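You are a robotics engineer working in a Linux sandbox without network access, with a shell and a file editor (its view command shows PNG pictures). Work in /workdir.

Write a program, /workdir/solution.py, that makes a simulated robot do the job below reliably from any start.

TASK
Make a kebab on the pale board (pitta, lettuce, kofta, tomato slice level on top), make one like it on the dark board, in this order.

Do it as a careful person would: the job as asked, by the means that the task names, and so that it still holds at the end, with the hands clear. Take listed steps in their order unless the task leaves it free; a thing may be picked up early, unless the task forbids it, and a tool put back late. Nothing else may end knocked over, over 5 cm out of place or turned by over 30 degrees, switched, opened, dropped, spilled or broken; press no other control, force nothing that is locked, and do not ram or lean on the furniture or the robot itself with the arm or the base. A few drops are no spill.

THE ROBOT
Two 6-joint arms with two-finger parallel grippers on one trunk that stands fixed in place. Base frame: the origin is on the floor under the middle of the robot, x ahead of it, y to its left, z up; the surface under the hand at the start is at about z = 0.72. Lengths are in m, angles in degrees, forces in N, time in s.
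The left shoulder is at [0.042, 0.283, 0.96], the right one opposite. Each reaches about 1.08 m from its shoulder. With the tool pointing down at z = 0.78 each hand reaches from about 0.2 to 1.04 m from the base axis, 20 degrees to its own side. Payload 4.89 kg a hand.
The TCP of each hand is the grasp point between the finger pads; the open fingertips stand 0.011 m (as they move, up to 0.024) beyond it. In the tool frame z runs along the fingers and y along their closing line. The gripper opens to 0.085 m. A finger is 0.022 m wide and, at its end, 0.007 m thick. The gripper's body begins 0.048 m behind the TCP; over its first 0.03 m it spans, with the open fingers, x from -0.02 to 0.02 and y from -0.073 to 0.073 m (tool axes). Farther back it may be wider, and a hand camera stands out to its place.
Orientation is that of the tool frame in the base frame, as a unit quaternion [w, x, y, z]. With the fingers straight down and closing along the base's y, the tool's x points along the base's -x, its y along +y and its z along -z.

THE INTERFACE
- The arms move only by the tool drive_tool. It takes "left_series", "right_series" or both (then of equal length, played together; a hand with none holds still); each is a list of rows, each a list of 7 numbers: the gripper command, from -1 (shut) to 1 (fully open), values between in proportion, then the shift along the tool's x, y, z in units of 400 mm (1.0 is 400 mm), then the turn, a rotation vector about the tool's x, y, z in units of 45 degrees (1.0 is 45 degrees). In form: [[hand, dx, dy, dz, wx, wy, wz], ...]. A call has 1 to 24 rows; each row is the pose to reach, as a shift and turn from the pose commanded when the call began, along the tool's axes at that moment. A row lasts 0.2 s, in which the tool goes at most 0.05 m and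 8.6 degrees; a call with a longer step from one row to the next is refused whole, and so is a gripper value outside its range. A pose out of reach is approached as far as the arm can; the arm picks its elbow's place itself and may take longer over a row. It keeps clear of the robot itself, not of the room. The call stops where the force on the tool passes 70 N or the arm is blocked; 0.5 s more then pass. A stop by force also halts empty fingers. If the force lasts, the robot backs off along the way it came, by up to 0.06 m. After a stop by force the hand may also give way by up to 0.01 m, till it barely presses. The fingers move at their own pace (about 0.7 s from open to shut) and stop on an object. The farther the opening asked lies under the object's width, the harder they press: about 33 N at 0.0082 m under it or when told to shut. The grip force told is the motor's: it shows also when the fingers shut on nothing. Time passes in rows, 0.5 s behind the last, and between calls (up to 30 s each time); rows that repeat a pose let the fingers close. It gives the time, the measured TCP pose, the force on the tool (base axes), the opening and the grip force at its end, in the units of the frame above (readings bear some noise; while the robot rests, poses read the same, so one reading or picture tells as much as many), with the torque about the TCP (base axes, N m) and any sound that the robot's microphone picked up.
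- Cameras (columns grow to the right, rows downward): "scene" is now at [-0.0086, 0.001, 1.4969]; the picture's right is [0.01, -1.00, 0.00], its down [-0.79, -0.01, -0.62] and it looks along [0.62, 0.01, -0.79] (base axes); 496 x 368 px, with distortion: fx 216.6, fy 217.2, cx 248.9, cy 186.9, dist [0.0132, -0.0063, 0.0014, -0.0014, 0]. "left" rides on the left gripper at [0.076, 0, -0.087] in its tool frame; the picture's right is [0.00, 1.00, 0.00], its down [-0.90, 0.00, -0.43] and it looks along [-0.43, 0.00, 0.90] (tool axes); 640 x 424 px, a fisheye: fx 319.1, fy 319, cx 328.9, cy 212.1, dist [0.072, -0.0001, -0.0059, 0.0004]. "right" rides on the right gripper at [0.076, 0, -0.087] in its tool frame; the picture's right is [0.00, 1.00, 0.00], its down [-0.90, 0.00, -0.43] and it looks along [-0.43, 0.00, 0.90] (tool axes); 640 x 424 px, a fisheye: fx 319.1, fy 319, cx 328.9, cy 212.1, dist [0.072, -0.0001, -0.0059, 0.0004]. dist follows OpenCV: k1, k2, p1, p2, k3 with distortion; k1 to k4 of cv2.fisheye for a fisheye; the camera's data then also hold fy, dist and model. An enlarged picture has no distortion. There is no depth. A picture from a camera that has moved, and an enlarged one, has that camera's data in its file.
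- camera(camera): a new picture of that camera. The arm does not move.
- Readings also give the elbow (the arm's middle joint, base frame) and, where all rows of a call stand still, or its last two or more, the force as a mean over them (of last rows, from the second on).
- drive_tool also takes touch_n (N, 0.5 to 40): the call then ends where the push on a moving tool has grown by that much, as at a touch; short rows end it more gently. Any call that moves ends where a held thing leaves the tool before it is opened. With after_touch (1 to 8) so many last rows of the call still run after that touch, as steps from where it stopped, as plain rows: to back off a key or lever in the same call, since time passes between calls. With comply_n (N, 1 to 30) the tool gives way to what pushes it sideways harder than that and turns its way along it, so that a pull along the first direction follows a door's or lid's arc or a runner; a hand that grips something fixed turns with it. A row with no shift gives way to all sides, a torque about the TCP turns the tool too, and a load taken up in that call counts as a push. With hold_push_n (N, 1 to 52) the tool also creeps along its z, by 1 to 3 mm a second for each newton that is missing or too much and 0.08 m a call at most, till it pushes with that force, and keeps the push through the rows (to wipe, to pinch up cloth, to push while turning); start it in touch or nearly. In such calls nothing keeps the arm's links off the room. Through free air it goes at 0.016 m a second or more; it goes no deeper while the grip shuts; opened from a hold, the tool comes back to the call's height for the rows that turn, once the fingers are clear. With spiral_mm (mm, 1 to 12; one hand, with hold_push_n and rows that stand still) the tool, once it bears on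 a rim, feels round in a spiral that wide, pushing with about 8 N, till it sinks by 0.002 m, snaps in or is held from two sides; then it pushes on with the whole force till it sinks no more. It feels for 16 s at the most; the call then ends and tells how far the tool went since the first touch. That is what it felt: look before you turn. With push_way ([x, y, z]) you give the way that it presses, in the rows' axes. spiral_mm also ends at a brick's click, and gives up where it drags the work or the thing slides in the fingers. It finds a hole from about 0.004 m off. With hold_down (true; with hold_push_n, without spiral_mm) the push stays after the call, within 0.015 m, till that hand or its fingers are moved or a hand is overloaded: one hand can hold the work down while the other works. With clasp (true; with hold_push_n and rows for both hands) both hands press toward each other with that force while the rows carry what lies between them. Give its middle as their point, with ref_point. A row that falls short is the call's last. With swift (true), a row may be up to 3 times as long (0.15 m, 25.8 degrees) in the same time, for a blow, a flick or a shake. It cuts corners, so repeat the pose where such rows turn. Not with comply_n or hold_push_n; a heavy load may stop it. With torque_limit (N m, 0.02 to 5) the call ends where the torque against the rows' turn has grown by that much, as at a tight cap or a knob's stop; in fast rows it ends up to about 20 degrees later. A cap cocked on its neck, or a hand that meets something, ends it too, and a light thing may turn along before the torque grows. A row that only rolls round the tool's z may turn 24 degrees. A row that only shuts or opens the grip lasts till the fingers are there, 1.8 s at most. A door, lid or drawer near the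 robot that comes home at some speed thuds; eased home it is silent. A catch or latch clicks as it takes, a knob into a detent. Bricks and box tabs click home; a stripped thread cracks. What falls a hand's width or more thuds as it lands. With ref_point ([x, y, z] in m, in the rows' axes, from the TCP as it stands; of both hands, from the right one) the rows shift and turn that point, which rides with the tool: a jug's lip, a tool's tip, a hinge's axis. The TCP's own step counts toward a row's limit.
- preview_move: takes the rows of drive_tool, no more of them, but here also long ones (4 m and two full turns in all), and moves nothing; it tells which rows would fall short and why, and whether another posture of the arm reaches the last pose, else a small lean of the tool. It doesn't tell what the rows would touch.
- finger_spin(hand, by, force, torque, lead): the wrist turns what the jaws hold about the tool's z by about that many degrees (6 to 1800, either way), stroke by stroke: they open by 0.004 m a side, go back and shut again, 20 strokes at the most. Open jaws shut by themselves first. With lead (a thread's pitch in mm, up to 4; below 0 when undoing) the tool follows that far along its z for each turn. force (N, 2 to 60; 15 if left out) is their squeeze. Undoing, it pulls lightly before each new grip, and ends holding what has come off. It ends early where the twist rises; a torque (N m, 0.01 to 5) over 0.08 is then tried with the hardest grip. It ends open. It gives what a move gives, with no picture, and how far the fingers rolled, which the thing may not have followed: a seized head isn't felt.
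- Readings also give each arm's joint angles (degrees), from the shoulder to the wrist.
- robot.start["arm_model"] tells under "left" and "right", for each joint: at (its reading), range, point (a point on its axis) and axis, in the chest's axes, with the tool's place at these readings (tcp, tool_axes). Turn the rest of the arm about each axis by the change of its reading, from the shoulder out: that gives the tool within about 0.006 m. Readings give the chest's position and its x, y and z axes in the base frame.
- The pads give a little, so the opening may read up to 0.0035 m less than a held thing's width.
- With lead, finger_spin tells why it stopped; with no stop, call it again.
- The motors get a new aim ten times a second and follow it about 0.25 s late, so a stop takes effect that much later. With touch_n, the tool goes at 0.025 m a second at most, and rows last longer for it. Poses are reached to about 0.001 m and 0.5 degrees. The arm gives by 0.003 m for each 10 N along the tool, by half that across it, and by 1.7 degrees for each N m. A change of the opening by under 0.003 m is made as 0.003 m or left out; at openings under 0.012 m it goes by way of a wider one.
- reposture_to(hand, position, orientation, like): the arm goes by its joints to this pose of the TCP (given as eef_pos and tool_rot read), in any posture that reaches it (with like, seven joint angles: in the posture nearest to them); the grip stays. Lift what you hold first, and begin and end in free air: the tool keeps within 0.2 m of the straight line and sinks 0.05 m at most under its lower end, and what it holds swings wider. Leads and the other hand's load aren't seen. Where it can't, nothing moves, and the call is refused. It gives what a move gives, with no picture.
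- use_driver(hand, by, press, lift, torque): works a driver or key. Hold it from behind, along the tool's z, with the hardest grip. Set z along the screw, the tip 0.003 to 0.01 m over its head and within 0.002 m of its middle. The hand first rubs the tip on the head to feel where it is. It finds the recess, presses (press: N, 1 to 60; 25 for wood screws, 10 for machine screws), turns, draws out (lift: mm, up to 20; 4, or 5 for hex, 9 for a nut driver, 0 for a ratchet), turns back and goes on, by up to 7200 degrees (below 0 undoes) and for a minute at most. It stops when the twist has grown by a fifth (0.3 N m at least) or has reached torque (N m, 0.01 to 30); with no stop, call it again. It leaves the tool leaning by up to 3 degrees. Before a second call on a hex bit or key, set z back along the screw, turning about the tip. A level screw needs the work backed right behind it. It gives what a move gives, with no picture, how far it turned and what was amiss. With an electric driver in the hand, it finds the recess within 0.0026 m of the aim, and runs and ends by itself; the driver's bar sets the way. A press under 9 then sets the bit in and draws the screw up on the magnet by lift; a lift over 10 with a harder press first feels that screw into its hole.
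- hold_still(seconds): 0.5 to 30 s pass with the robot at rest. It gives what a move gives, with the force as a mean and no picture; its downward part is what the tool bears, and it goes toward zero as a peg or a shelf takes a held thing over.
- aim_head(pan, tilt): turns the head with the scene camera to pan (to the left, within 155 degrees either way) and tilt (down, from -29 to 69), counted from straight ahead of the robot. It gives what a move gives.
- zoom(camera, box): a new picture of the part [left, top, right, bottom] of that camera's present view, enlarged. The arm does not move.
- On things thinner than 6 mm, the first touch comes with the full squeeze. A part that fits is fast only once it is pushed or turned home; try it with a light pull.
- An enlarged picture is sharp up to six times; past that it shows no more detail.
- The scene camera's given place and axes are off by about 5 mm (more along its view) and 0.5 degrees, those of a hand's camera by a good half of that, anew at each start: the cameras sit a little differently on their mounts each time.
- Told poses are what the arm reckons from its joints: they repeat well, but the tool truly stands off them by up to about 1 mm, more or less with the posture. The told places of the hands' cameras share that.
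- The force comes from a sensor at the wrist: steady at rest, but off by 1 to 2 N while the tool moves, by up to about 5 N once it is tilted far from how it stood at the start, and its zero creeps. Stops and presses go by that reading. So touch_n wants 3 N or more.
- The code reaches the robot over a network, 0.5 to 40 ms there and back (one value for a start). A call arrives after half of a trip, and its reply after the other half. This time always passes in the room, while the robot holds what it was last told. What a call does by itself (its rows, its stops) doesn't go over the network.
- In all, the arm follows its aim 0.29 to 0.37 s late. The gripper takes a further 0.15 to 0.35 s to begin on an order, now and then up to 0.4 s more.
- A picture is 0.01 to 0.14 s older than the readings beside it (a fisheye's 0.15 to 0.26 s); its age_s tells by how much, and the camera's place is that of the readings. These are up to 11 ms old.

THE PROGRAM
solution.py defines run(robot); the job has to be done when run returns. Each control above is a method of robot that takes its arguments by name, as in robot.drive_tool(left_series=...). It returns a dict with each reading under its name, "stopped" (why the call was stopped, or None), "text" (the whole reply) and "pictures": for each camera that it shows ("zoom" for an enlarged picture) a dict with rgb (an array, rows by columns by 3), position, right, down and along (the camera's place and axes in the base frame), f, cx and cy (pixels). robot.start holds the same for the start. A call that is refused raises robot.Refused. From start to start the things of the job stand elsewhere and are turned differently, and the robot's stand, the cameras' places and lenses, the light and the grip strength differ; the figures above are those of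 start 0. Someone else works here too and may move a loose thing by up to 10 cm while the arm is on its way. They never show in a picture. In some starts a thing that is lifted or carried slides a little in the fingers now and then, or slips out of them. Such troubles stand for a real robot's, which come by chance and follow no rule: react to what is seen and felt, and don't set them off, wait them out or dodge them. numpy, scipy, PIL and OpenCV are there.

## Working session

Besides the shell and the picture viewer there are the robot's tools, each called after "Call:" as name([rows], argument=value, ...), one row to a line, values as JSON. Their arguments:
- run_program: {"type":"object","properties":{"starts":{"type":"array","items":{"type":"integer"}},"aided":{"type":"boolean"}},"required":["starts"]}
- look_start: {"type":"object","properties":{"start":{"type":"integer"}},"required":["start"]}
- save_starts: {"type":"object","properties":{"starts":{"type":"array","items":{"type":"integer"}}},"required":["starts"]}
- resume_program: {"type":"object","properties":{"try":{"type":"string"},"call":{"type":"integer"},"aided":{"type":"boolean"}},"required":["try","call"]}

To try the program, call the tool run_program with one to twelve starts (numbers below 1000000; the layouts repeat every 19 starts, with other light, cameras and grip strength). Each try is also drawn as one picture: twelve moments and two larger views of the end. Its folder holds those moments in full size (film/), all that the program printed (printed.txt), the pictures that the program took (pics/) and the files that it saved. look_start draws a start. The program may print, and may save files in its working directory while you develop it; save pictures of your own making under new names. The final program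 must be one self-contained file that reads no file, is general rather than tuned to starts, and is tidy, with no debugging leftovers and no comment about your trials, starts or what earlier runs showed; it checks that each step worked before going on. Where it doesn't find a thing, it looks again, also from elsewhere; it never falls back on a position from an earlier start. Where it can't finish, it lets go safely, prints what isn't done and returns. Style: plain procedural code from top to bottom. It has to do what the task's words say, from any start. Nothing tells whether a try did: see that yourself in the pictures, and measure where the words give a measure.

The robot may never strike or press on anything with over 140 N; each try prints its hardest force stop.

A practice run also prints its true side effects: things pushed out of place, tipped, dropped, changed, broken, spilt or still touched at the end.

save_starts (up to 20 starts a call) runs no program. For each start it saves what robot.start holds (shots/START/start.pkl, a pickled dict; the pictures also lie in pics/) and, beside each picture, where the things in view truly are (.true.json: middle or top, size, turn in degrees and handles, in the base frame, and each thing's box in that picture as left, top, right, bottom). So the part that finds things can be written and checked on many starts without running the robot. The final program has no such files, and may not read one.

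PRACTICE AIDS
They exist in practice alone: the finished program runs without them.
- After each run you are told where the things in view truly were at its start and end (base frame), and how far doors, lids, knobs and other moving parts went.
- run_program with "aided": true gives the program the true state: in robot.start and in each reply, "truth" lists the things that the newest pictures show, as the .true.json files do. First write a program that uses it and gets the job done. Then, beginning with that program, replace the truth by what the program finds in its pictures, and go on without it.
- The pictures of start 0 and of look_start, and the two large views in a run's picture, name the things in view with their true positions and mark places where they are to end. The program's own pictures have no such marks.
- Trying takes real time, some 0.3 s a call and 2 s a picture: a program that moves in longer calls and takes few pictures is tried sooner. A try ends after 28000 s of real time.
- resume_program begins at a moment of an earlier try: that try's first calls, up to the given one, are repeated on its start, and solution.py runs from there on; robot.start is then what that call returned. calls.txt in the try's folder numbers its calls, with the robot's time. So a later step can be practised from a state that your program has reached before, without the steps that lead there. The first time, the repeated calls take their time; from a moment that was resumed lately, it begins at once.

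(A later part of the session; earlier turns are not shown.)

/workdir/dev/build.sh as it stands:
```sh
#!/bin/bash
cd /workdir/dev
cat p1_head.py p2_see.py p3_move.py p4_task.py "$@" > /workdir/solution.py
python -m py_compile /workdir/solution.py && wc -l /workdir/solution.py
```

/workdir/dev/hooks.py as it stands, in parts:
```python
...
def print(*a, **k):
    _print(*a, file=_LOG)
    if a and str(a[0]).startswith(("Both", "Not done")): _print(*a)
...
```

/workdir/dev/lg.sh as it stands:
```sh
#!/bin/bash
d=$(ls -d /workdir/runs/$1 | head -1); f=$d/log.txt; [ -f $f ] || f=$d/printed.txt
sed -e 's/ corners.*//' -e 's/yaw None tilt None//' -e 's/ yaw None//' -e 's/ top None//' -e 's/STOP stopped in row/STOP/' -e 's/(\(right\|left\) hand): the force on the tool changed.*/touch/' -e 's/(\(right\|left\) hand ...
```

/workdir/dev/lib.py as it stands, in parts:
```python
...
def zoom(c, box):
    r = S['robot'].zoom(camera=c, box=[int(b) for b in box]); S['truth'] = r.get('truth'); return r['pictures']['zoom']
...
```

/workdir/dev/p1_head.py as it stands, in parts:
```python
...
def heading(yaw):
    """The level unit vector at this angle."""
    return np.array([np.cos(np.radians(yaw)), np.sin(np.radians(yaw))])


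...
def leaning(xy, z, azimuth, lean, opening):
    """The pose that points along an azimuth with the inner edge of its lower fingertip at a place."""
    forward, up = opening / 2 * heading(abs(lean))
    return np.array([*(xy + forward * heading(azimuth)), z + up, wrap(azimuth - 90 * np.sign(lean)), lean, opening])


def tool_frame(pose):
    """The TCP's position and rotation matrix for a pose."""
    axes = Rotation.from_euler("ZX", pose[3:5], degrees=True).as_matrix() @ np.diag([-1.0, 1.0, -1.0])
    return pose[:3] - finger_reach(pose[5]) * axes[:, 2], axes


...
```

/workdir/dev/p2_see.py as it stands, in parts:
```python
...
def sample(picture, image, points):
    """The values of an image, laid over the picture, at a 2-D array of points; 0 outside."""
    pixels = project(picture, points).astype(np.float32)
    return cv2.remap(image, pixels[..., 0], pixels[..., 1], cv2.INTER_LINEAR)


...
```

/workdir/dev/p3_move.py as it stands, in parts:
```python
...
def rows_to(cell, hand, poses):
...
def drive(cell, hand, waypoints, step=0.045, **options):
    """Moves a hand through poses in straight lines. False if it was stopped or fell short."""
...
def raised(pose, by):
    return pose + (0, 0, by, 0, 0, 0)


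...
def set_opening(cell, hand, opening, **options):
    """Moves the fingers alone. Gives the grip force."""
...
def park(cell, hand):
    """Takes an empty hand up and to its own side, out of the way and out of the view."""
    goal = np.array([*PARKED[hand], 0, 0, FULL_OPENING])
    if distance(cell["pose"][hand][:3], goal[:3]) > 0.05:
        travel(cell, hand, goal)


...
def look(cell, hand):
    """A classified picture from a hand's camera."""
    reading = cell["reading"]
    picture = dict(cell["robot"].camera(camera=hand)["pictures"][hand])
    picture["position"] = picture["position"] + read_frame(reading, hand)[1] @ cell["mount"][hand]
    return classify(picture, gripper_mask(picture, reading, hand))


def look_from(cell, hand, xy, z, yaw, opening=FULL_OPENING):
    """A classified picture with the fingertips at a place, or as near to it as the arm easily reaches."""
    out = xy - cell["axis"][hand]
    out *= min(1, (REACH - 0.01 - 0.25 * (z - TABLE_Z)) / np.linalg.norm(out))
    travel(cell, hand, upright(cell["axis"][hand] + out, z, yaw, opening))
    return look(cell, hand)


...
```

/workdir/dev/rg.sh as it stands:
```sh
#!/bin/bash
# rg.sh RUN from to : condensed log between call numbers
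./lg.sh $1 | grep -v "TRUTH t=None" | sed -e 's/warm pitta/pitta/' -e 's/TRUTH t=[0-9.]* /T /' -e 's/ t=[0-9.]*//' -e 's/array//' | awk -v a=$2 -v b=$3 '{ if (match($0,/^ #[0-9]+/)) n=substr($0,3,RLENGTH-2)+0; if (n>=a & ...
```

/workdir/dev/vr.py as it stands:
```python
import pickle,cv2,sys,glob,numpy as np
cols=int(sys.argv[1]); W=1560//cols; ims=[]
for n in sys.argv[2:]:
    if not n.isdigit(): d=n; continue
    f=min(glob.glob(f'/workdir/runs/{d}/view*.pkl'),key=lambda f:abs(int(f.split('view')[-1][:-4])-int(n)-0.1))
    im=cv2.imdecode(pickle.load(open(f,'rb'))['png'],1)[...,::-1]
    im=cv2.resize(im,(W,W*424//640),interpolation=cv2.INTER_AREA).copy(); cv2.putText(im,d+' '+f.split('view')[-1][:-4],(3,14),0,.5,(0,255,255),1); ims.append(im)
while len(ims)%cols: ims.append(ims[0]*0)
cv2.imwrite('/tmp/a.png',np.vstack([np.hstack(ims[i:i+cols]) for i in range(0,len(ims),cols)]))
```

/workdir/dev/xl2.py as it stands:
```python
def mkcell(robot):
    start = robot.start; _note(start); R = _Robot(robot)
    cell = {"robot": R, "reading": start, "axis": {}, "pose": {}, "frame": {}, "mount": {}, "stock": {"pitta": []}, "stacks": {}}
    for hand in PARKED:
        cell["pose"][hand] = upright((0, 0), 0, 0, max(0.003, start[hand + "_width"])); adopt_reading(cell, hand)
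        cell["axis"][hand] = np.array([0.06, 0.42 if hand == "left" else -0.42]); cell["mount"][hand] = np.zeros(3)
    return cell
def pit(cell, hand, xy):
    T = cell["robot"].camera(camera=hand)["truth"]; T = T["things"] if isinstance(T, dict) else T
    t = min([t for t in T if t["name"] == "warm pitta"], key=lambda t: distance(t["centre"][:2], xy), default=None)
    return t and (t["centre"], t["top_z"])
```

```bash
cd /workdir/dev; grep -E "^  #(2[5-9]|3[0-9]|4[0-6]) " ../runs/067_start69/log.txt | cut -c1-110; grep -E "^  #(2[5-9]|3[0-9]|4[0-6]) " ../runs/066_start61/log.txt | cut -c1-110 | sed -n '1,22p' | awk 'NR<8 || NR%3==2'; cat xl2.py; cat e36.py
```

```text
  #25 t=49.9 l rows 16 p [0.6579, 0.0828, 0.7682] F [0.7, 1.4, 16.6] w 0.0008 gf 25.2   
  #27 t=54.8 r rows 21 p [0.5443, 0.071, 0.8436] F [-0.7, -0.4, 0.1] w 0.0204 gf 0.1   
  #28 t=55.8 r rows 2 p [0.5849, 0.0751, 0.7987] F [0.1, -0.4, -0.5] w 0.0204 gf 0.0   
  #29 t=59.0 r rows 20 p [0.5845, 0.0752, 0.765] F [0.6, 0.3, 1.3] w 0.0204 gf 0.0 {'touch_n': 3} STOP stopped
  #30 t=59.9 r rows 1 p [0.5844, 0.0753, 0.7648] F [0.5, 0.4, 1.4] w 0.0204 gf 0.2 {'hold_push_n': 4, 'hold_do
  #31 t=61.3 l rows 1 p [0.6498, 0.0818, 0.7757] F [-0.1, -0.5, 1.9] w 0.0221 gf 0.1   
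  #32 t=63.1 l rows 6 p [0.6828, 0.0858, 0.8154] F [-0.6, -0.8, 0.9] w 0.0221 gf 0.0   
  #33 t=64.6 l rows 1 p [0.6827, 0.0857, 0.8154] F [-0.2, -0.5, 0.8] w 0.0004 gf 24.6   
  #34 t=65.8 l rows 1 p [0.6831, 0.0856, 0.8151] F [-0.5, -0.4, 0.7] w 0.0221 gf 0.0   
  #35 t=67.0 l rows 3 p [0.6985, 0.0873, 0.8342] F [-0.8, -0.9, 0.5] w 0.0221 gf 0.0   
  #36 t=68.5 l rows 1 p [0.6983, 0.0873, 0.834] F [-0.8, -1.0, 1.4] w 0.0 gf 21.9   
  #37 t=69.7 l rows 1 p [0.699, 0.0872, 0.8339] F [-0.8, -0.8, 0.2] w 0.0221 gf 0.0   
  #38 t=70.9 l rows 3 p [0.7144, 0.0892, 0.8533] F [-0.9, -0.5, 0.3] w 0.0221 gf 0.1   
  #39 t=72.6 l rows 1 p [0.714, 0.0891, 0.8531] F [-0.8, -0.6, 0.4] w 0.0 gf 25.5   
  #40 t=73.8 l rows 1 p [0.7143, 0.0891, 0.8537] F [-1.1, -0.4, 0.4] w 0.0221 gf 0.1   
  #41 t=75.0 l rows 3 p [0.7301, 0.0908, 0.8724] F [-1.1, -0.5, -0.3] w 0.0221 gf 0.2   
  #42 t=76.3 l rows 1 p [0.7308, 0.0905, 0.8721] F [-1.0, -0.5, 0.2] w 0.0 gf 26.0   
  #43 t=77.5 l rows 1 p [0.7302, 0.0904, 0.8728] F [-1.3, -0.4, 0.3] w 0.0221 gf 0.0   
  #44 t=78.7 l rows 3 p [0.7388, 0.0928, 0.8842] F [-1.2, -0.5, -0.2] w 0.0221 gf 0.1   
  #45 t=80.2 l rows 1 p [0.7386, 0.0928, 0.8847] F [-0.9, -0.6, 0.9] w 0.0 gf 21.4   
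  #46 t=81.4 l rows 1 p [0.739, 0.0927, 0.8843] F [-1.4, -0.7, -0.1] w 0.0221 gf 0.1   
  #25 t=50.0 l rows 15 p [0.53, 0.2075, 0.763] F [-0.1, 1.8, 1.8] w 0.0009 gf 27.9   
  #27 t=55.2 r rows 22 p [0.6396, 0.0961, 0.8655] F [-0.2, -0.4, 0.3] w 0.0205 gf 0.0   
  #28 t=56.7 r rows 4 p [0.6652, 0.1856, 0.8433] F [-0.3, -0.2, 0.1] w 0.0205 gf 0.0   
  #29 t=57.8 r rows 2 p [0.6261, 0.1917, 0.7988] F [0.3, -0.3, 0.5] w 0.0205 gf 0.1   
  #30 t=61.1 r rows 20 p [0.6265, 0.1918, 0.7641] F [0.2, -0.4, 2.0] w 0.0205 gf 0.6 {'touch_n': 3} STOP stopp
  #31 t=61.9 r rows 1 p [0.6264, 0.1918, 0.7639] F [0.5, -0.6, 2.5] w 0.0205 gf 0.2 {'hold_push_n': 4, 'hold_d
  #32 t=63.4 l rows 1 p [0.5383, 0.2061, 0.7699] F [-1.2, 1.4, -0.4] w 0.0231 gf 0.1   
  #33 t=65.6 l rows 8 p [0.4912, 0.2136, 0.8261] F [-0.2, 0.8, -1.2] w 0.0231 gf 0.1   
  #36 t=73.6 l rows 3 p [0.4762, 0.2159, 0.8446] F [0.3, 1.5, -1.7] w 0.022 gf 0.1   
  #39 t=77.5 l rows 3 p [0.4602, 0.2184, 0.8642] F [0.0, 1.0, -2.0] w 0.022 gf 0.2   
  #42 t=81.3 l rows 3 p [0.4447, 0.2208, 0.8835] F [1.2, 1.4, -2.0] w 0.022 gf 0.0   
  #45 t=86.0 l rows 3 p [0.428, 0.2232, 0.9031] F [1.4, 1.3, -3.0] w 0.022 gf 0.1   

def mkcell(robot):
    start = robot.start; _note(start); R = _Robot(robot)
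    cell = {"robot": R, "reading": start, "axis": {}, "pose": {}, "frame": {}, "mount": {}, "stock": {"pitta": []}, "stacks": {}}
    for hand in PARKED:
        cell["pose"][hand] = upright((0, 0), 0, 0, max(0.003, start[hand + "_width"])); adopt_reading(cell, hand)
        cell["axis"][hand] = np.array([0.06, 0.42 if hand == "left" else -0.42]); cell["mount"][hand] = np.zeros(3)
    return cell
def pit(cell, hand, xy):
    T = cell["robot"].camera(camera=hand)["truth"]; T = T["things"] if isinstance(T, dict) else T
    t = min([t for t in T if t["name"] == "warm pitta"], key=lambda t: distance(t["centre"][:2], xy), default=None)
    return t and (t["centre"], t["top_z"])
LAYERS_ALL = LAYERS
def make_kebabs(cell):
    survey(cell)
    for board in BOARDS:
        if not add_layer(cell, "pitta", cell["stacks"][board]): return board
```

```bash
cd /workdir/dev; cat > e38.py <<'EOF'
def run(robot):
    def go(*ws, hand="left"):
        r = robot.drive_tool(**{hand + "_series": [[2 * w / 0.085 - 1, 0, 0, 0, 0, 0, 0] for w in ws]})
        dt = r["t"] - go.t; go.t = r["t"]
        return f"{r[hand + '_width'] * 1000:.1f}/{r[hand + '_grip_force']}({dt:.1f})", r
    go.t = robot.start["t"]
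    for hand in ("left", "right"):
        out = []
        for w in np.arange(0.0056, 0.0009, -0.0002):
            go(0.014, hand=hand); s, r = go(w, hand=hand); out.append(f"{w*1000:.1f}>{s}")
        print(hand, " ".join(out))
    print(r["text"])
EOF
./build.sh hooks.py e38.py
```

```text
1212 /workdir/solution.py
```

Call:
resume_program(try="067_start69", call=13, aided=true)

```text
start 69: the program ran to its end; ended at 176 s after 96 calls; force stops 0; side effects: warm pitta is still touched; picture: runs/068_start69/film.png
truly, at the start (base frame, m): warm pitta middle [0.572, 0.267, 0.751]; warm pitta middle [0.826, 0.259, 0.751]; cos lettuce leaf middle [0.708, -0.441, 0.732], turned -110.0 degrees; cos lettuce leaf middle [0.801, -0.475, 0.732], turned -110.0 degrees; lamb kofta middle [0.563, -0.39, 0.734]; lamb kofta middle [0.629, -0.418, 0.733]; tomato slice middle [0.846, -0.039, 0.729]; tomato slice middle [0.831, -0.113, 0.729]; pale board middle [0.572, 0.072, 0.729], turned -174.0 degrees; dark board middle [0.558, -0.138, 0.729], turned -83.0 degrees; slatted trivet middle [0.571, 0.266, 0.734], turned -110.0 degrees; white fillings tray middle [0.686, -0.434, 0.726], turned -110.0 degrees; slatted trivet middle [0.826, 0.26, 0.734], turned -58.0 degrees; white tomato dish middle [0.839, -0.076, 0.724], turned -102.0 degrees
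truly, at the end (base frame, m): warm pitta middle [0.575, 0.275, 0.752]; warm pitta middle [0.826, 0.259, 0.751]; cos lettuce leaf middle [0.708, -0.441, 0.732], turned -110.0 degrees; cos lettuce leaf middle [0.801, -0.475, 0.732], turned -110.0 degrees; lamb kofta middle [0.563, -0.39, 0.734]; lamb kofta middle [0.629, -0.418, 0.733]; tomato slice middle [0.846, -0.039, 0.729]; tomato slice middle [0.831, -0.113, 0.729]; pale board middle [0.572, 0.072, 0.729], turned -174.0 degrees; dark board middle [0.558, -0.138, 0.729], turned -83.0 degrees; slatted trivet middle [0.571, 0.267, 0.734], turned -110.0 degrees; slatted trivet middle [0.826, 0.26, 0.734], turned -58.0 degrees; white fillings tray middle [0.686, -0.434, 0.726], turned -110.0 degrees
```

Call:
resume_program(try="067_start72", call=13, aided=true)

```text
start 72: the program ran to its end; ended at 193 s after 96 calls; force stops 0; side effects: warm pitta is still touched; picture: runs/069_start72/film.png
truly, at the start (base frame, m): warm pitta middle [0.62, 0.332, 0.751]; warm pitta middle [0.793, 0.301, 0.751]; cos lettuce leaf middle [0.666, -0.4, 0.732], turned -87.0 degrees; cos lettuce leaf middle [0.764, -0.395, 0.732], turned -87.0 degrees; lamb kofta middle [0.513, -0.412, 0.734]; lamb kofta middle [0.584, -0.411, 0.733]; tomato slice middle [0.831, -0.101, 0.729]; tomato slice middle [0.864, -0.169, 0.729]; pale board middle [0.56, 0.09, 0.729], turned 16.0 degrees; dark board middle [0.625, -0.13, 0.729], turned -92.0 degrees; white fillings tray middle [0.643, -0.403, 0.726], turned -87.0 degrees; slatted trivet middle [0.62, 0.331, 0.734], turned -80.0 degrees; slatted trivet middle [0.794, 0.302, 0.734], turned -105.0 degrees
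truly, at the end (base frame, m): warm pitta middle [0.609, 0.338, 0.752]; warm pitta middle [0.793, 0.301, 0.751]; cos lettuce leaf middle [0.666, -0.4, 0.732], turned -87.0 degrees; cos lettuce leaf middle [0.764, -0.395, 0.732], turned -87.0 degrees; lamb kofta middle [0.513, -0.412, 0.734]; lamb kofta middle [0.584, -0.411, 0.733]; tomato slice middle [0.831, -0.101, 0.729]; tomato slice middle [0.864, -0.169, 0.729]; pale board middle [0.56, 0.09, 0.729], turned 16.0 degrees; dark board middle [0.625, -0.13, 0.729], turned -92.0 degrees; slatted trivet middle [0.62, 0.331, 0.734], turned -80.0 degrees; slatted trivet middle [0.794, 0.302, 0.734], turned -105.0 degrees; white fillings tray middle [0.643, -0.403, 0.726], turned -87.0 degrees
```

```bash
cd /workdir/runs; for d in $(ls | tail -2); do echo $d; cut -c1-700 $d/log.txt | head -4; done
```

```text
068_start69
left 5.6>4.0/1.3(1.2) 5.4>6.0/0.1(1.2) 5.2>0.8/24.8(1.5) 5.0>0.8/25.2(1.2) 4.8>2.4/1.8(5.6) 4.6>2.4/2.4(5.7) 4.4>2.4/2.3(5.6) 4.2>2.4/1.1(5.6) 4.0>2.4/2.2(5.6) 3.8>0.8/24.9(1.6) 3.6>0.8/25.2(1.4) 3.4>0.8/25.3(1.2) 3.2>0.8/25.6(1.4) 3.0>1.6/6.7(5.7) 2.8>1.6/7.4(5.6) 2.6>0.8/25.5(1.0) 2.4>0.8/25.7(2.1) 2.2>0.8/25.8(1.7) 2.0>0.8/24.9(1.0) 1.8>0.8/25.9(1.7) 1.6>0.8/25.3(1.2) 1.4>0.8/25.6(1.2) 1.2>0.8/25.6(1.3) 1.0>0.8/25.0(1.6)
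right 5.6>4.8/0.0(1.2) 5.4>5.6/0.0(1.3) 5.2>5.6/0.0(1.2) 5.0>5.3/0.1(1.2) 4.8>4.0/0.0(1.3) 4.6>4.3/0.1(1.2) 4.4>4.3/0.0(1.0) 4.2>5.3/0.0(1.3) 4.0>4.3/0.1(1.2) 3.8>4.3/0.0(1.2) 3.6>3.2/0.1(1.3) 3.4>2.4/0.1(1.2) 3.2>3.2/0.0(1.2) 3.0>2.4/0.0(1.6) 2.8>3.2/0.1(1.2) 2.6>2.4/0.0(1.3) 2.4>2.9/0.0(1.4) 2.2>1.2/0.0(1.2) 2.0>2.9/0.1(1.3) 1.8>1.2/0.0(1.2) 1.6>0.0/23.2(1.2) 1.4>0.0/26.1(1.3) 1.2>0.0/25.3(1.2) 1.0>0.0/26.4(1.2)
t: 176.3
left_eef_pos: [0.5986, 0.3484, 0.7639]
069_start72
left 5.6>4.0/0.5(1.2) 5.4>0.8/22.6(1.4) 5.2>6.0/0.1(1.2) 5.0>2.9/1.2(1.2) 4.8>2.4/0.8(5.6) 4.6>2.4/0.7(5.7) 4.4>2.4/1.0(5.7) 4.2>2.4/1.1(5.7) 4.0>2.4/1.0(5.6) 3.8>2.4/1.9(5.6) 3.6>0.4/22.9(1.2) 3.4>0.8/23.4(1.5) 3.2>0.8/22.4(1.5) 3.0>1.6/6.4(5.6) 2.8>1.6/6.5(5.6) 2.6>1.6/6.5(5.6) 2.4>0.8/23.6(1.6) 2.2>0.8/23.6(1.4) 2.0>0.8/23.5(1.6) 1.8>0.8/23.6(1.6) 1.6>1.6/14.1(5.7) 1.4>1.2/8.6(5.7) 1.2>2.4/1.7(5.7) 1.0>0.4/22.5(1.2)
right 5.6>4.8/0.0(1.2) 5.4>5.3/0.0(1.0) 5.2>4.8/0.1(1.0) 5.0>5.3/0.0(1.2) 4.8>4.8/0.1(1.2) 4.6>3.6/0.2(1.3) 4.4>3.6/0.0(1.3) 4.2>5.3/0.0(1.3) 4.0>4.3/0.1(1.3) 3.8>4.3/0.1(1.4) 3.6>3.2/0.0(1.2) 3.4>2.4/0.0(1.0) 3.2>3.2/0.1(1.2) 3.0>2.4/0.1(1.2) 2.8>3.2/0.1(1.3) 2.6>2.4/0.1(1.3) 2.4>2.9/0.1(1.3) 2.2>1.6/0.1(1.3) 2.0>1.2/0.0(1.3) 1.8>2.4/0.1(1.5) 1.6>0.0/22.3(1.5) 1.4>0.0/23.7(1.2) 1.2>0.0/23.6(1.2) 1.0>0.0/24.4(1.2)
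t: 193.3
left_eef_pos: [0.6058, 0.4198, 0.7641]
```

```bash
cd /workdir/dev; cat > e38.py <<'EOF'
def run(robot):
    def go(*ws, hand="left"):
        r = robot.drive_tool(**{hand + "_series": [[2 * w / 0.085 - 1, 0, 0, 0, 0, 0, 0] for w in ws]})
        dt = r["t"] - go.t; go.t = r["t"]
        return f"{r[hand + '_width'] * 1000:.1f}/{r[hand + '_grip_force']:.0f}{'s' if dt > 4 else ''}", r
    go.t = robot.start["t"]
    for pre in ((0.014,), (0.028, 0.014), (0.0125,), (0.018,)):
        out = []
        for w in (0.0044, 0.0029, 0.0052, 0.0029, 0.0048, 0.004, 0.0036, 0.0032, 0.0031, 0.003, 0.0028, 0.0027, 0.0026, 0.0022):
            for p in pre: s0, _ = go(p)
            s, r = go(w); out.append(f"{w*1000:.1f}>{s}")
        print(pre, s0, " ".join(out))
EOF
./build.sh hooks.py e38.py
```

```text
1212 /workdir/solution.py
```

Call:
resume_program(try="067_start69", call=13, aided=true)

```text
start 69: the program ran to its end; ended at 287 s after 126 calls; force stops 0; side effects: warm pitta is still touched; picture: runs/070_start69/film.png
truly, at the start (base frame, m): warm pitta middle [0.572, 0.267, 0.751]; warm pitta middle [0.826, 0.259, 0.751]; cos lettuce leaf middle [0.708, -0.441, 0.732], turned -110.0 degrees; cos lettuce leaf middle [0.801, -0.475, 0.732], turned -110.0 degrees; lamb kofta middle [0.563, -0.39, 0.734]; lamb kofta middle [0.629, -0.418, 0.733]; tomato slice middle [0.846, -0.039, 0.729]; tomato slice middle [0.831, -0.113, 0.729]; pale board middle [0.572, 0.072, 0.729], turned -174.0 degrees; dark board middle [0.558, -0.138, 0.729], turned -83.0 degrees; slatted trivet middle [0.571, 0.266, 0.734], turned -110.0 degrees; white fillings tray middle [0.686, -0.434, 0.726], turned -110.0 degrees; slatted trivet middle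 [0.826, 0.26, 0.734], turned -58.0 degrees; white tomato dish middle [0.839, -0.076, 0.724], turned -102.0 degrees
truly, at the end (base frame, m): warm pitta middle [0.576, 0.278, 0.753]; warm pitta middle [0.826, 0.259, 0.751]; cos lettuce leaf middle [0.708, -0.441, 0.732], turned -110.0 degrees; cos lettuce leaf middle [0.801, -0.475, 0.732], turned -110.0 degrees; lamb kofta middle [0.563, -0.39, 0.734]; lamb kofta middle [0.629, -0.418, 0.733]; tomato slice middle [0.846, -0.039, 0.729]; tomato slice middle [0.831, -0.113, 0.729]; pale board middle [0.572, 0.072, 0.729], turned -174.0 degrees; dark board middle [0.558, -0.138, 0.729], turned -83.0 degrees; slatted trivet middle [0.572, 0.267, 0.734], turned -110.0 degrees; slatted trivet middle [0.826, 0.26, 0.734], turned -58.0 degrees; white fillings tray middle [0.686, -0.434, 0.726], turned -110.0 degrees
```

```bash
cd /workdir/runs; for d in $(ls | tail -1); do echo $d; cut -c1-700 $d/log.txt | head -4; done
```

```text
070_start69
(0.014,) 13.9/0 4.4>0.8/26 2.9>1.6/8s 5.2>6.0/0 2.9>1.6/6 4.8>2.4/2s 4.0>2.4/3 3.6>0.8/26 3.2>0.8/26 3.1>0.8/26 3.0>1.6/7s 2.8>1.6/6s 2.7>1.6/7s 2.6>0.8/26 2.2>0.8/25
(0.028, 0.014) 13.9/0 4.4>2.4/2 2.9>1.6/7 5.2>6.0/0 2.9>1.6/7s 4.8>2.4/2 4.0>2.4/1s 3.6>0.8/26 3.2>0.8/26 3.1>0.8/26 3.0>1.2/7s 2.8>1.6/7s 2.7>1.6/8s 2.6>0.8/25 2.2>0.8/25
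(0.0125,) 12.7/0 4.4>2.4/1s 2.9>1.2/7s 5.2>6.0/0 2.9>1.6/6s 4.8>2.4/1s 4.0>2.4/1s 3.6>0.8/26 3.2>0.8/25 3.1>0.8/25 3.0>1.6/7 2.8>1.6/7s 2.7>1.6/7 2.6>0.8/25 2.2>0.8/26
(0.018,) 18.0/0 4.4>2.4/2s 2.9>1.6/7s 5.2>6.0/0 2.9>1.6/6s 4.8>2.4/2s 4.0>2.4/2s 3.6>0.8/25 3.2>0.8/25 3.1>0.8/26 3.0>1.6/7s 2.8>1.6/7s 2.7>1.6/7s 2.6>0.8/26 2.2>0.8/25
```

```bash
cd /workdir/dev; python vr.py 3 067_start69 23 50 54 84 86 89; ./rg.sh 067_start69 76 100 50 | grep -v "^ #[0-9]* l x1 "
```

```text
 #78 l x3 p [0.7371, 0.0913, 0.8798] w 0.0221 gf 0.0 
 #81 r x22 p [0.4566, -0.5306, 0.9989] w 0.0852 gf 0.0 
 #82 r x2 p [0.4499, -0.5598, 1.0111] w 0.0852 gf 0.0 
 #83 l x6 p [0.7222, 0.0895, 0.8855] w 0.0221 gf 0.1 
 leave_pitta: None
 spot: HEAP [0.5633 0.0735] area 0.0114
 #86 l x12 p [0.6327, 0.0804, 0.9797] w 0.0 gf 26.1 
 bread_on_fingers: False
 #89 l x4 p [0.57, 0.0432, 0.8888] w 0.0852 gf 0.2 
 spot: HEAP [0.5635 0.0749] area 0.0114
 inspect: HEAP [0.5635 0.0749] area 0.0114
 choose_gather: [0.503 0.049] az 410
 #92 l x19 p [0.519, 0.0675, 0.7886] w 0.0804 gf 0.1 
 #93 l x20 p [0.5193, 0.0672, 0.7524] w 0.0804 gf 0.2 STOP 15 touch
 #94 l x10 p [0.5191, 0.0677, 0.7644] w 0.0187 gf 0.5 {touch_n: 12} 
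 T pitta [0.577, 0.078, 0.742] top 0.755
 gather_pitta: True
 #96 l x13 p [0.5254, 0.0756, 0.8172] w 0.0079 gf 0.1 STOP 3 LOST
 lift_pitta: False
 #97 l x6 p [0.53, 0.1053, 0.8904] w 0.0852 gf 0.0 
 spot: HEAP [0.5676 0.0795] area 0.0092
 spot: HEAP [0.5695 0.0786] area 0.0096
 inspect: HEAP [0.5695 0.0786] area 0.0096
 choose_gather: [0.5236 0.0395] az 409
```

View /tmp/a.png

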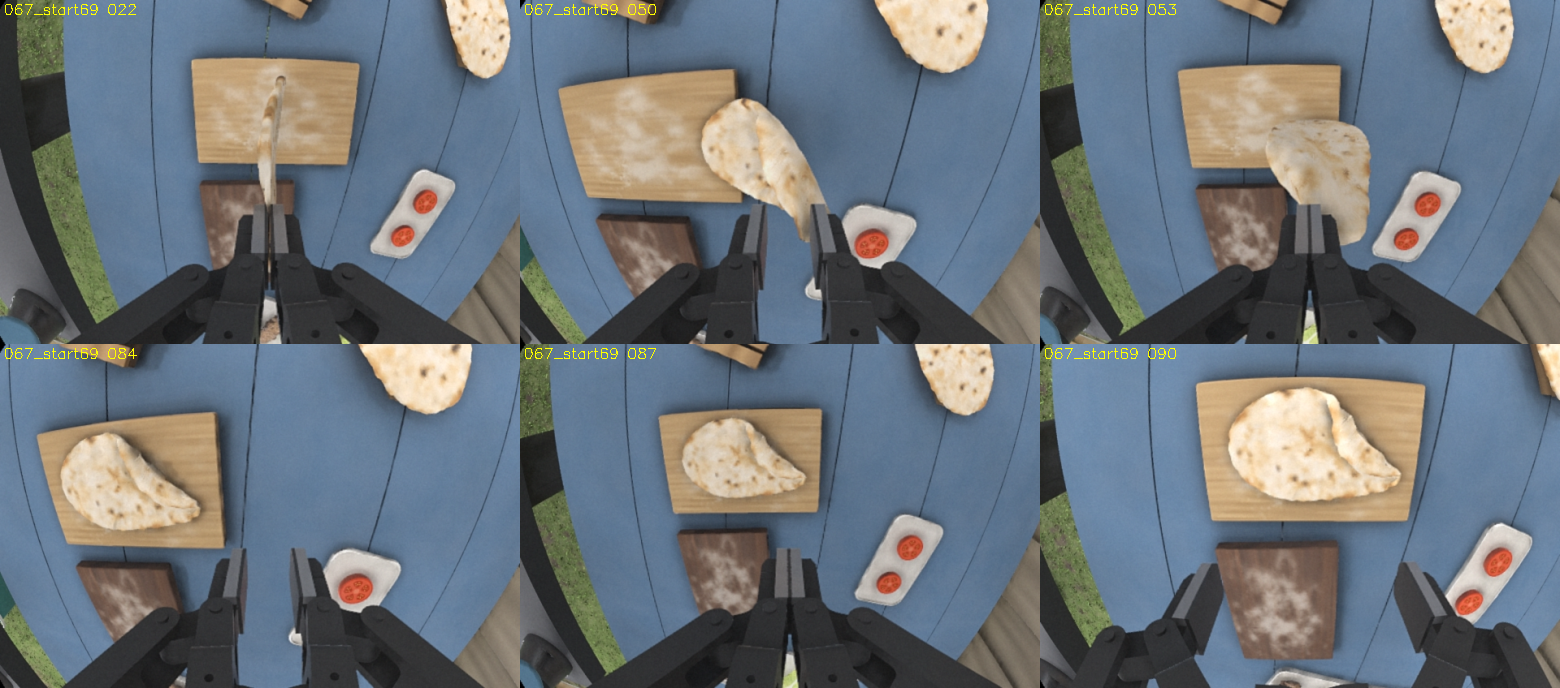

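```bash
cd /workdir/dev; cat > e39.py <<'EOF'
def run(robot):
    cell = mkcell(robot); h = "left"; xy = (0.6, 0.08)
    low = cell["pose"][h]; azimuth = low[3] + 90 * np.sign(low[4])
    def say(tag):
        p = pit(cell, h, xy); print("##", tag, p, cell["reading"][h + "_force"], cell["reading"]["right_force"]); return p and p[1] < 0.775
    drive(cell, h, [leaning(low[:2], low[2], azimuth, low[4], 0.022)])
    low = cell["pose"][h]; z = tool_frame(low)[1][:, 2]
    def at(pull): return low - (*(pull * z), 0, 0, 0)
    def snap(): set_opening(cell, h, 0); set_opening(cell, h, 0.022)
    drive(cell, h, [at(0.052)], step=0.01)
    if say("pull"): return
    for k in range(2):
        drive(cell, h, [at(0.052) + (0, 0, 0, 0, 0, 0.04)]); drive(cell, h, [at(0.052)])
    if say("wide"): return
    for d in (20, -20, 0):
        drive(cell, h, [at(0.06) + (0, 0, 0, d, 0, 0)])
    if say("yaw"): return
    side = np.array([*heading(azimuth + 90), 0, 0, 0, 0])
    for d in (0.04, -0.04, 0):
        drive(cell, h, [at(0.05) + d * side], step=0.02)
        if say(f"side {d}"): return
    drive(cell, h, [low - (*(0.08 * heading(azimuth)), -0.003, 0, 0, 0)], step=0.01)
    if say("level pull"): return
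    drive(cell, h, [at(0.0)], step=0.02); snap(); drive(cell, h, [at(0.052)], step=0.01)
    if say("back, snap"): return
    for k in range(8):
        drive(cell, h, [at(0.08 + 0.01 * k)], step=0.01); snap()
        if say(f"snap {k}"): return
EOF
./build.sh hooks.py xl2.py e39.py
```

```text
1240 /workdir/solution.py
```

Call:
resume_program(try="067_start69", call=30, aided=true)

```text
start 69: the program ran to its end; ended at 79 s after 20 calls; force stops 0; side effects: warm pitta is still touched; picture: runs/071_start69/film.png
truly, at the start (base frame, m): warm pitta middle [0.572, 0.267, 0.751]; warm pitta middle [0.826, 0.259, 0.751]; cos lettuce leaf middle [0.708, -0.441, 0.732], turned -110.0 degrees; cos lettuce leaf middle [0.801, -0.475, 0.732], turned -110.0 degrees; lamb kofta middle [0.563, -0.39, 0.734]; lamb kofta middle [0.629, -0.418, 0.733]; tomato slice middle [0.846, -0.039, 0.729]; tomato slice middle [0.831, -0.113, 0.729]; pale board middle [0.572, 0.072, 0.729], turned -174.0 degrees; dark board middle [0.558, -0.138, 0.729], turned -83.0 degrees; slatted trivet middle [0.571, 0.266, 0.734], turned -110.0 degrees; white fillings tray middle [0.686, -0.434, 0.726], turned -110.0 degrees; slatted trivet middle [0.826, 0.26, 0.734], turned -58.0 degrees; white tomato dish middle [0.839, -0.076, 0.724], turned -102.0 degrees
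truly, at the end (base frame, m): warm pitta middle [0.612, 0.079, 0.744]; warm pitta middle [0.826, 0.259, 0.751]; tomato slice middle [0.846, -0.039, 0.729]; pale board middle [0.571, 0.072, 0.729], turned -174.0 degrees; dark board middle [0.558, -0.138, 0.729], turned -83.0 degrees; slatted trivet middle [0.571, 0.266, 0.734], turned -110.0 degrees; slatted trivet middle [0.826, 0.26, 0.734], turned -58.0 degrees; white tomato dish middle [0.839, -0.076, 0.724], turned -102.0 degrees
```

```bash
cd /workdir/runs; for d in $(ls | tail -1); do echo $d; grep "##" $d/log.txt; done
```

```text
071_start69
## pull ([0.599, 0.077, 0.756], 0.808) [-0.5, -0.9, 0.6] [0.1, -0.4, 3.3]
## wide ([0.598, 0.078, 0.753], 0.796) [-0.6, -0.8, 0.8] [0.6, 0.1, 3.9]
## yaw ([0.6, 0.078, 0.755], 0.802) [-0.1, -0.7, 1.0] [0.1, -0.2, 4.0]
## side 0.04 ([0.6, 0.065, 0.753], 0.793) [-0.5, 0.0, 0.9] [-0.3, -0.3, 4.0]
## side -0.04 ([0.597, 0.089, 0.752], 0.795) [-0.1, -1.2, 0.8] [-0.2, -0.4, 3.9]
## side 0 ([0.598, 0.078, 0.752], 0.794) [-0.4, -0.5, 1.0] [0.1, -0.3, 3.6]
## level pull ([0.612, 0.079, 0.744], 0.762) [-1.1, -0.7, 1.1] [0.2, -0.1, 3.9]
```

```bash
cd /workdir/dev; cat > e39.py <<'EOF'
def run(robot):
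    cell = mkcell(robot); h = "left"; xy = (0.6, 0.08)
    low = cell["pose"][h]; azimuth = low[3] + 90 * np.sign(low[4])
    drive(cell, h, [leaning(low[:2], low[2], azimuth, low[4], 0.022)])
    low = cell["pose"][h]; z = tool_frame(low)[1][:, 2]
    def at(pull): return low - (*(pull * z), 0, 0, 0)
    def say(tag):
        drive(cell, h, [at(0.06)], step=0.01)
        p = pit(cell, h, xy); print("##", tag, p, cell["reading"][h + "_force"], cell["reading"]["right_force"]); return p and p[1] < 0.775
    def snap(): set_opening(cell, h, 0); set_opening(cell, h, 0.022)
    def shot(n): cv2.imwrite(f"z{n}.png", robot.zoom(camera=h, box=[230, 190, 440, 380])["pictures"]["zoom"]["rgb"][..., ::-1])
    if say("pull"): return
    shot(0)
    back = np.array([*heading(azimuth), 0, 0, 0, 0])
    drive(cell, h, [low - 0.06 * back + (0, 0, 0.003, 0, 0, 0), low - 0.11 * back + (0, 0, 0.003, 0, 0, 0)], step=0.01)
    shot(1)
    if say("level pull"): return
    drive(cell, h, [at(0.0)], step=0.02); snap()
    if say("back, snap"): return
    drive(cell, h, [at(0.01)], step=0.02)
    goal = at(0.14); rows = rows_to(cell, h, [goal, goal]); cell["reading"] = cell["robot"].drive_tool(**rows, swift=True); cell["pose"][h], cell["frame"][h] = goal, tool_frame(goal)
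    if say("swift"): return
    for k in range(8):
        drive(cell, h, [at(0.1 + 0.01 * k)], step=0.01); snap()
        p = pit(cell, h, xy); print("##", k, p, cell["reading"][h + "_force"])
        if p and p[1] < 0.775: return
    shot(2)
EOF
./build.sh hooks.py xl2.py e39.py
```

```text
1239 /workdir/solution.py
```

Call:
resume_program(try="067_start69", call=30, aided=true)

```text
start 69: the program ran to its end; ended at 113 s after 50 calls; force stops 0; side effects: warm pitta is still touched; picture: runs/072_start69/film.png
truly, at the start (base frame, m): warm pitta middle [0.572, 0.267, 0.751]; warm pitta middle [0.826, 0.259, 0.751]; cos lettuce leaf middle [0.708, -0.441, 0.732], turned -110.0 degrees; cos lettuce leaf middle [0.801, -0.475, 0.732], turned -110.0 degrees; lamb kofta middle [0.563, -0.39, 0.734]; lamb kofta middle [0.629, -0.418, 0.733]; tomato slice middle [0.846, -0.039, 0.729]; tomato slice middle [0.831, -0.113, 0.729]; pale board middle [0.572, 0.072, 0.729], turned -174.0 degrees; dark board middle [0.558, -0.138, 0.729], turned -83.0 degrees; slatted trivet middle [0.571, 0.266, 0.734], turned -110.0 degrees; white fillings tray middle [0.686, -0.434, 0.726], turned -110.0 degrees; slatted trivet middle [0.826, 0.26, 0.734], turned -58.0 degrees; white tomato dish middle [0.839, -0.076, 0.724], turned -102.0 degrees
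truly, at the end (base frame, m): warm pitta middle [0.615, 0.077, 0.772]; warm pitta middle [0.826, 0.259, 0.751]; lamb kofta middle [0.563, -0.39, 0.734]; lamb kofta middle [0.629, -0.418, 0.733]; tomato slice middle [0.846, -0.039, 0.729]; pale board middle [0.571, 0.072, 0.729], turned -174.0 degrees; dark board middle [0.558, -0.138, 0.729], turned -83.0 degrees; slatted trivet middle [0.571, 0.266, 0.734], turned -110.0 degrees; slatted trivet middle [0.826, 0.26, 0.734], turned -58.0 degrees; white tomato dish middle [0.839, -0.076, 0.724], turned -102.0 degrees
```

```bash
cd /workdir/runs; d=$(ls | tail -1); echo $d; grep "##" $d/log.txt; python -c "
import cv2,glob,numpy as np
I=[cv2.resize(cv2.imread(f),(520,470)) for f in sorted(glob.glob('$d/z?.png'))]; cv2.imwrite('/tmp/a.png',np.hstack(I))"
```

```text
072_start69
## pull ([0.601, 0.077, 0.757], 0.813) [-0.5, -0.8, 0.5] [0.0, -0.2, 3.5]
## level pull ([0.603, 0.077, 0.758], 0.816) [-0.2, -0.6, 0.7] [0.3, 0.2, 3.2]
## back, snap ([0.602, 0.078, 0.757], 0.818) [-1.0, -0.5, 0.4] [0.3, -0.1, 3.6]
## swift ([0.601, 0.075, 0.755], 0.801) [-0.2, -0.7, 1.4] [0.7, 0.1, 3.7]
## 0 ([0.608, 0.076, 0.763], 0.83) [-0.7, -0.3, 0.4]
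## 1 ([0.61, 0.076, 0.766], 0.838) [-0.8, -0.8, 0.5]
## 2 ([0.612, 0.077, 0.768], 0.846) [-1.2, -0.1, 0.5]
## 3 ([0.614, 0.076, 0.77], 0.853) [-1.5, -0.5, 0.3]
## 4 ([0.615, 0.077, 0.772], 0.86) [-1.2, -0.5, -0.5]
## 5 ([0.615, 0.077, 0.771], 0.86) [-1.3, -0.5, -0.3]
## 6 ([0.615, 0.077, 0.772], 0.862) [-1.4, -0.7, -0.4]
## 7 ([0.615, 0.077, 0.772], 0.863) [-1.2, -0.6, -0.5]
```

View /tmp/a.png

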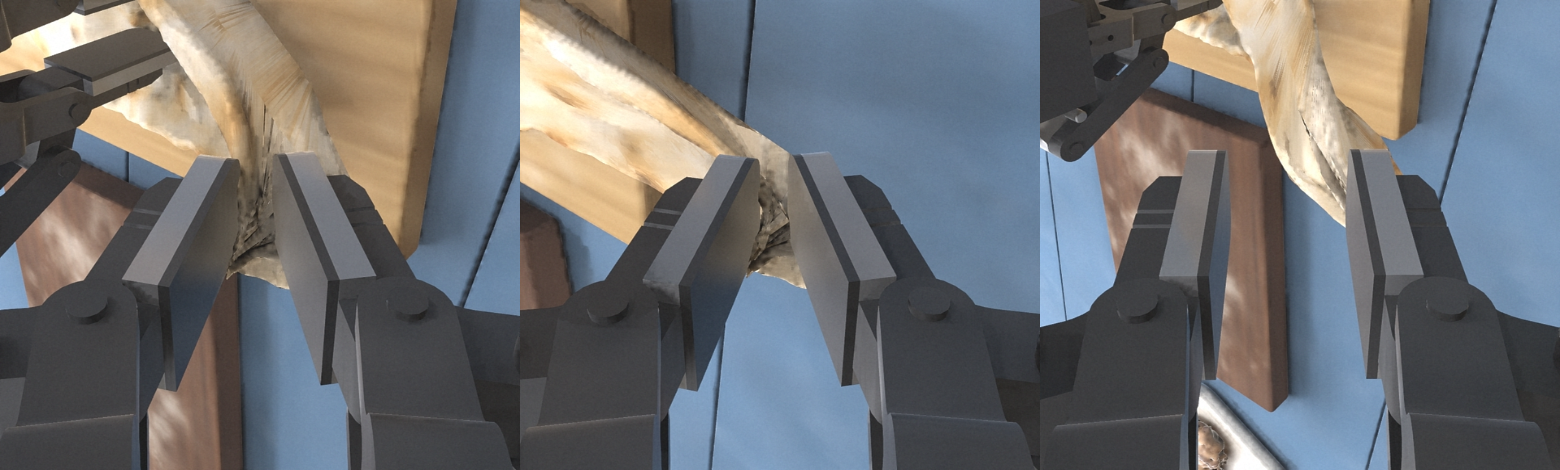

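```bash
cd /workdir/dev; python - <<'EOF'
s=open('e39.py').read()
a=s.index("    shot(0)"); 
s=s[:a]+'''    back = np.array([*heading(azimuth), 0, 0, 0, 0]); side = np.array([*heading(azimuth + 90), 0, 0, 0, 0])
    def wipe(way):
        drive(cell, h, [raised(at(0.0), 0.003)], step=0.02)
        drive(cell, h, [raised(at(0.0), -0.02)], step=0.003, touch_n=6)
        p = cell["pose"][h]
        drive(cell, h, [p + way], step=0.005, hold_push_n=8, push_way=(cell["frame"][h][1].T @ (0, 0, -1.0)).tolist())
    for d in (0.12, -0.12):
        drive(cell, h, [at(0.05) + d * side], step=0.02); print("## force", cell["reading"][h + "_force"])
        if say(f"side {d}"): return
    wipe(-0.02 * back)
    if say("wipe back"): return
    wipe(0.025 * side)
    if say("wipe side"): return
    wipe(-0.025 * side)
    if say("wipe other side"): return
    shot(0)
'''
open('e39.py','w').write(s)
EOF
./build.sh hooks.py xl2.py e39.py
```

```text
1240 /workdir/solution.py
```

Call:
resume_program(try="067_start69", call=30, aided=true)

```text
start 69: the program ran to its end; ended at 89 s after 19 calls; force stops 0; side effects: warm pitta is still touched; picture: runs/073_start69/film.png
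truly, at the start (base frame, m): warm pitta middle [0.572, 0.267, 0.751]; warm pitta middle [0.826, 0.259, 0.751]; cos lettuce leaf middle [0.708, -0.441, 0.732], turned -110.0 degrees; cos lettuce leaf middle [0.801, -0.475, 0.732], turned -110.0 degrees; lamb kofta middle [0.563, -0.39, 0.734]; lamb kofta middle [0.629, -0.418, 0.733]; tomato slice middle [0.846, -0.039, 0.729]; tomato slice middle [0.831, -0.113, 0.729]; pale board middle [0.572, 0.072, 0.729], turned -174.0 degrees; dark board middle [0.558, -0.138, 0.729], turned -83.0 degrees; slatted trivet middle [0.571, 0.266, 0.734], turned -110.0 degrees; white fillings tray middle [0.686, -0.434, 0.726], turned -110.0 degrees; slatted trivet middle [0.826, 0.26, 0.734], turned -58.0 degrees; white tomato dish middle [0.839, -0.076, 0.724], turned -102.0 degrees
truly, at the end (base frame, m): warm pitta middle [0.593, 0.069, 0.743]; warm pitta middle [0.826, 0.259, 0.751]; tomato slice middle [0.846, -0.039, 0.729]; tomato slice middle [0.831, -0.113, 0.729]; pale board middle [0.571, 0.072, 0.729], turned -174.0 degrees; dark board middle [0.558, -0.138, 0.729], turned -83.0 degrees; slatted trivet middle [0.571, 0.266, 0.734], turned -110.0 degrees; slatted trivet middle [0.826, 0.26, 0.734], turned -58.0 degrees; white tomato dish middle [0.839, -0.076, 0.724], turned -102.0 degrees
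```

```bash
cd /workdir/runs; d=$(ls | tail -1); echo $d; grep "##\|hold_push\|touch_n" $d/log.txt | cut -c1-120
```

```text
073_start69
## pull ([0.601, 0.077, 0.757], 0.813) [-0.5, -0.8, 0.5] [0.0, -0.2, 3.5]
## force [-1.0, 0.7, 0.8]
## side 0.12 ([0.604, 0.077, 0.757], 0.814) [-0.4, -1.3, 0.7] [0.4, -0.1, 4.0]
## force [-0.4, -2.2, 0.7]
## side -0.12 ([0.604, 0.076, 0.756], 0.814) [-0.2, -0.4, 0.8] [0.8, 0.4, 4.3]
  #11 t=77.7 l rows 8 p [0.6508, 0.0818, 0.7598] F [0.8, -0.7, 4.1] w 0.0236 gf 0.2 {'touch_n': 6} STOP stopped in row 8
  #12 t=79.2 l rows 4 p [0.6696, 0.0827, 0.7583] F [-1.6, -0.8, 6.1] w 0.0236 gf 0.1 {'hold_push_n': 8, 'push_way': [-0.
## wipe back ([0.604, 0.075, 0.757], 0.816) [-0.5, -0.6, 0.7] [0.6, 0.0, 4.1]
  #16 t=84.6 l rows 8 p [0.6516, 0.0817, 0.7651] F [1.2, -0.4, 5.9] w 0.0232 gf 0.1 {'touch_n': 6} STOP stopped in row 8
  #17 t=86.2 l rows 5 p [0.6532, 0.0564, 0.7617] F [-1.1, 0.8, 4.0] w 0.0221 gf 0.0 {'hold_push_n': 8, 'push_way': [0.00
## wipe side ([0.593, 0.069, 0.743], 0.757) [-0.1, -0.7, 0.9] [0.1, -0.3, 4.3]
```

```bash
cd /workdir/dev; cat > e39.py <<'EOF'
def strand(view, pose):
    position, axes = tool_frame(pose)
    across, down = np.meshgrid(np.linspace(-0.02, 0.02, 81), np.linspace(0.006, 0.035, 30))
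    bread = sample(view, view["evidence"]["pitta"], pose[:3] + across[..., None] * axes[:, 1] + down[..., None] * axes[:, 2])
    return np.mean(bread.max(axis=1) > 0), np.mean(bread > 0)
def run(robot):
    cell = mkcell(robot); h = "left"
    low = cell["pose"][h]; azimuth = low[3] + 90 * np.sign(low[4]); xy = low[:2]
    drive(cell, h, [leaning(low[:2], low[2], azimuth, low[4], 0.022)])
    low = cell["pose"][h]; z = tool_frame(low)[1][:, 2]
    def at(pull): return low - (*(pull * z), 0, 0, 0)
    def snap(): set_opening(cell, h, 0); set_opening(cell, h, 0.022)
    def say(tag):
        drive(cell, h, [at(0.1)], step=0.01)
        p = pit(cell, h, xy); print("##", tag, p, cell["reading"][h + "_force"], strand(look(cell, h), cell["pose"][h])); return p and p[1] < 0.775
    if say("pull"): return
    snap(); snap()
    if say("snap"): return
    back = np.array([*heading(azimuth), 0, 0, 0, 0]); side = np.array([*heading(low[3]), 0, 0, 0, 0])
    def wipe(way):
        p = at(0) - 0.022 * back - 0.5 * way
        drive(cell, h, [raised(p, 0.012)], step=0.02)
        drive(cell, h, [raised(p, -0.02)], step=0.003, touch_n=6)
        p = cell["pose"][h]
        drive(cell, h, [p + way], step=0.005, hold_push_n=8, push_way=(cell["frame"][h][1].T @ (0, 0, -1.0)).tolist())
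    for k in range(4):
        wipe((-1) ** k * 0.03 * side)
        if say(f"wipe {k}"): break
    park(cell, "right"); look_from(cell, h, xy + 0.06 * heading(azimuth), 0.9, low[3])
EOF
./build.sh hooks.py xl2.py e39.py
```

```text
1241 /workdir/solution.py
```

Call:
resume_program(try="066_start61", call=31, aided=true)

```text
start 61: the program ran to its end; ended at 118 s after 39 calls; force stops 0; side effects: warm pitta is still touched; picture: runs/074_start61/film.png
truly, at the start (base frame, m): warm pitta middle [0.583, 0.417, 0.751]; warm pitta middle [0.894, 0.389, 0.751]; cos lettuce leaf middle [0.871, -0.24, 0.732], turned -106.0 degrees; cos lettuce leaf middle [0.965, -0.268, 0.732], turned -106.0 degrees; lamb kofta middle [0.722, -0.201, 0.734]; lamb kofta middle [0.79, -0.223, 0.733]; tomato slice middle [0.863, 0.1, 0.729]; tomato slice middle [0.863, 0.024, 0.729]; pale board middle [0.616, 0.194, 0.729], turned 171.0 degrees; dark board middle [0.478, -0.022, 0.729], turned 8.0 degrees; slatted trivet middle [0.582, 0.416, 0.734], turned -121.0 degrees; white fillings tray middle [0.848, -0.236, 0.726], turned -106.0 degrees; slatted trivet middle [0.894, 0.389, 0.734], turned -123.0 degrees; white tomato dish middle [0.863, 0.062, 0.724], turned -90.0 degrees
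truly, at the end (base frame, m): warm pitta middle [0.636, 0.199, 0.814]; warm pitta middle [0.894, 0.389, 0.751]; cos lettuce leaf middle [0.871, -0.24, 0.732], turned -106.0 degrees; cos lettuce leaf middle [0.965, -0.268, 0.732], turned -106.0 degrees; lamb kofta middle [0.722, -0.201, 0.734]; lamb kofta middle [0.79, -0.223, 0.733]; tomato slice middle [0.863, 0.1, 0.729]; tomato slice middle [0.863, 0.024, 0.729]; pale board middle [0.617, 0.194, 0.729], turned 171.0 degrees; dark board middle [0.478, -0.022, 0.729], turned 8.0 degrees; slatted trivet middle [0.582, 0.416, 0.734], turned -121.0 degrees; white tomato dish middle [0.863, 0.062, 0.724], turned -90.0 degrees; slatted trivet middle [0.894, 0.389, 0.734], turned -123.0 degrees
```

Call:
resume_program(try="067_start69", call=30, aided=true)

```text
start 69: the program ran to its end; ended at 101 s after 27 calls; force stops 0; side effects: none; picture: runs/075_start69/film.png
truly, at the start (base frame, m): warm pitta middle [0.572, 0.267, 0.751]; warm pitta middle [0.826, 0.259, 0.751]; cos lettuce leaf middle [0.708, -0.441, 0.732], turned -110.0 degrees; cos lettuce leaf middle [0.801, -0.475, 0.732], turned -110.0 degrees; lamb kofta middle [0.563, -0.39, 0.734]; lamb kofta middle [0.629, -0.418, 0.733]; tomato slice middle [0.846, -0.039, 0.729]; tomato slice middle [0.831, -0.113, 0.729]; pale board middle [0.572, 0.072, 0.729], turned -174.0 degrees; dark board middle [0.558, -0.138, 0.729], turned -83.0 degrees; slatted trivet middle [0.571, 0.266, 0.734], turned -110.0 degrees; white fillings tray middle [0.686, -0.434, 0.726], turned -110.0 degrees; slatted trivet middle [0.826, 0.26, 0.734], turned -58.0 degrees; white tomato dish middle [0.839, -0.076, 0.724], turned -102.0 degrees
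truly, at the end (base frame, m): warm pitta middle [0.596, 0.08, 0.742]; warm pitta middle [0.826, 0.259, 0.751]; cos lettuce leaf middle [0.708, -0.441, 0.732], turned -110.0 degrees; cos lettuce leaf middle [0.801, -0.475, 0.732], turned -110.0 degrees; lamb kofta middle [0.563, -0.39, 0.734]; lamb kofta middle [0.629, -0.418, 0.733]; tomato slice middle [0.846, -0.039, 0.729]; tomato slice middle [0.831, -0.113, 0.729]; pale board middle [0.571, 0.072, 0.729], turned -174.0 degrees; dark board middle [0.558, -0.138, 0.729], turned -83.0 degrees; slatted trivet middle [0.571, 0.266, 0.734], turned -110.0 degrees; slatted trivet middle [0.826, 0.26, 0.734], turned -58.0 degrees; white tomato dish middle [0.839, -0.076, 0.724], turned -102.0 degrees; white fillings tray middle [0.686, -0.434, 0.726], turned -110.0 degrees
```

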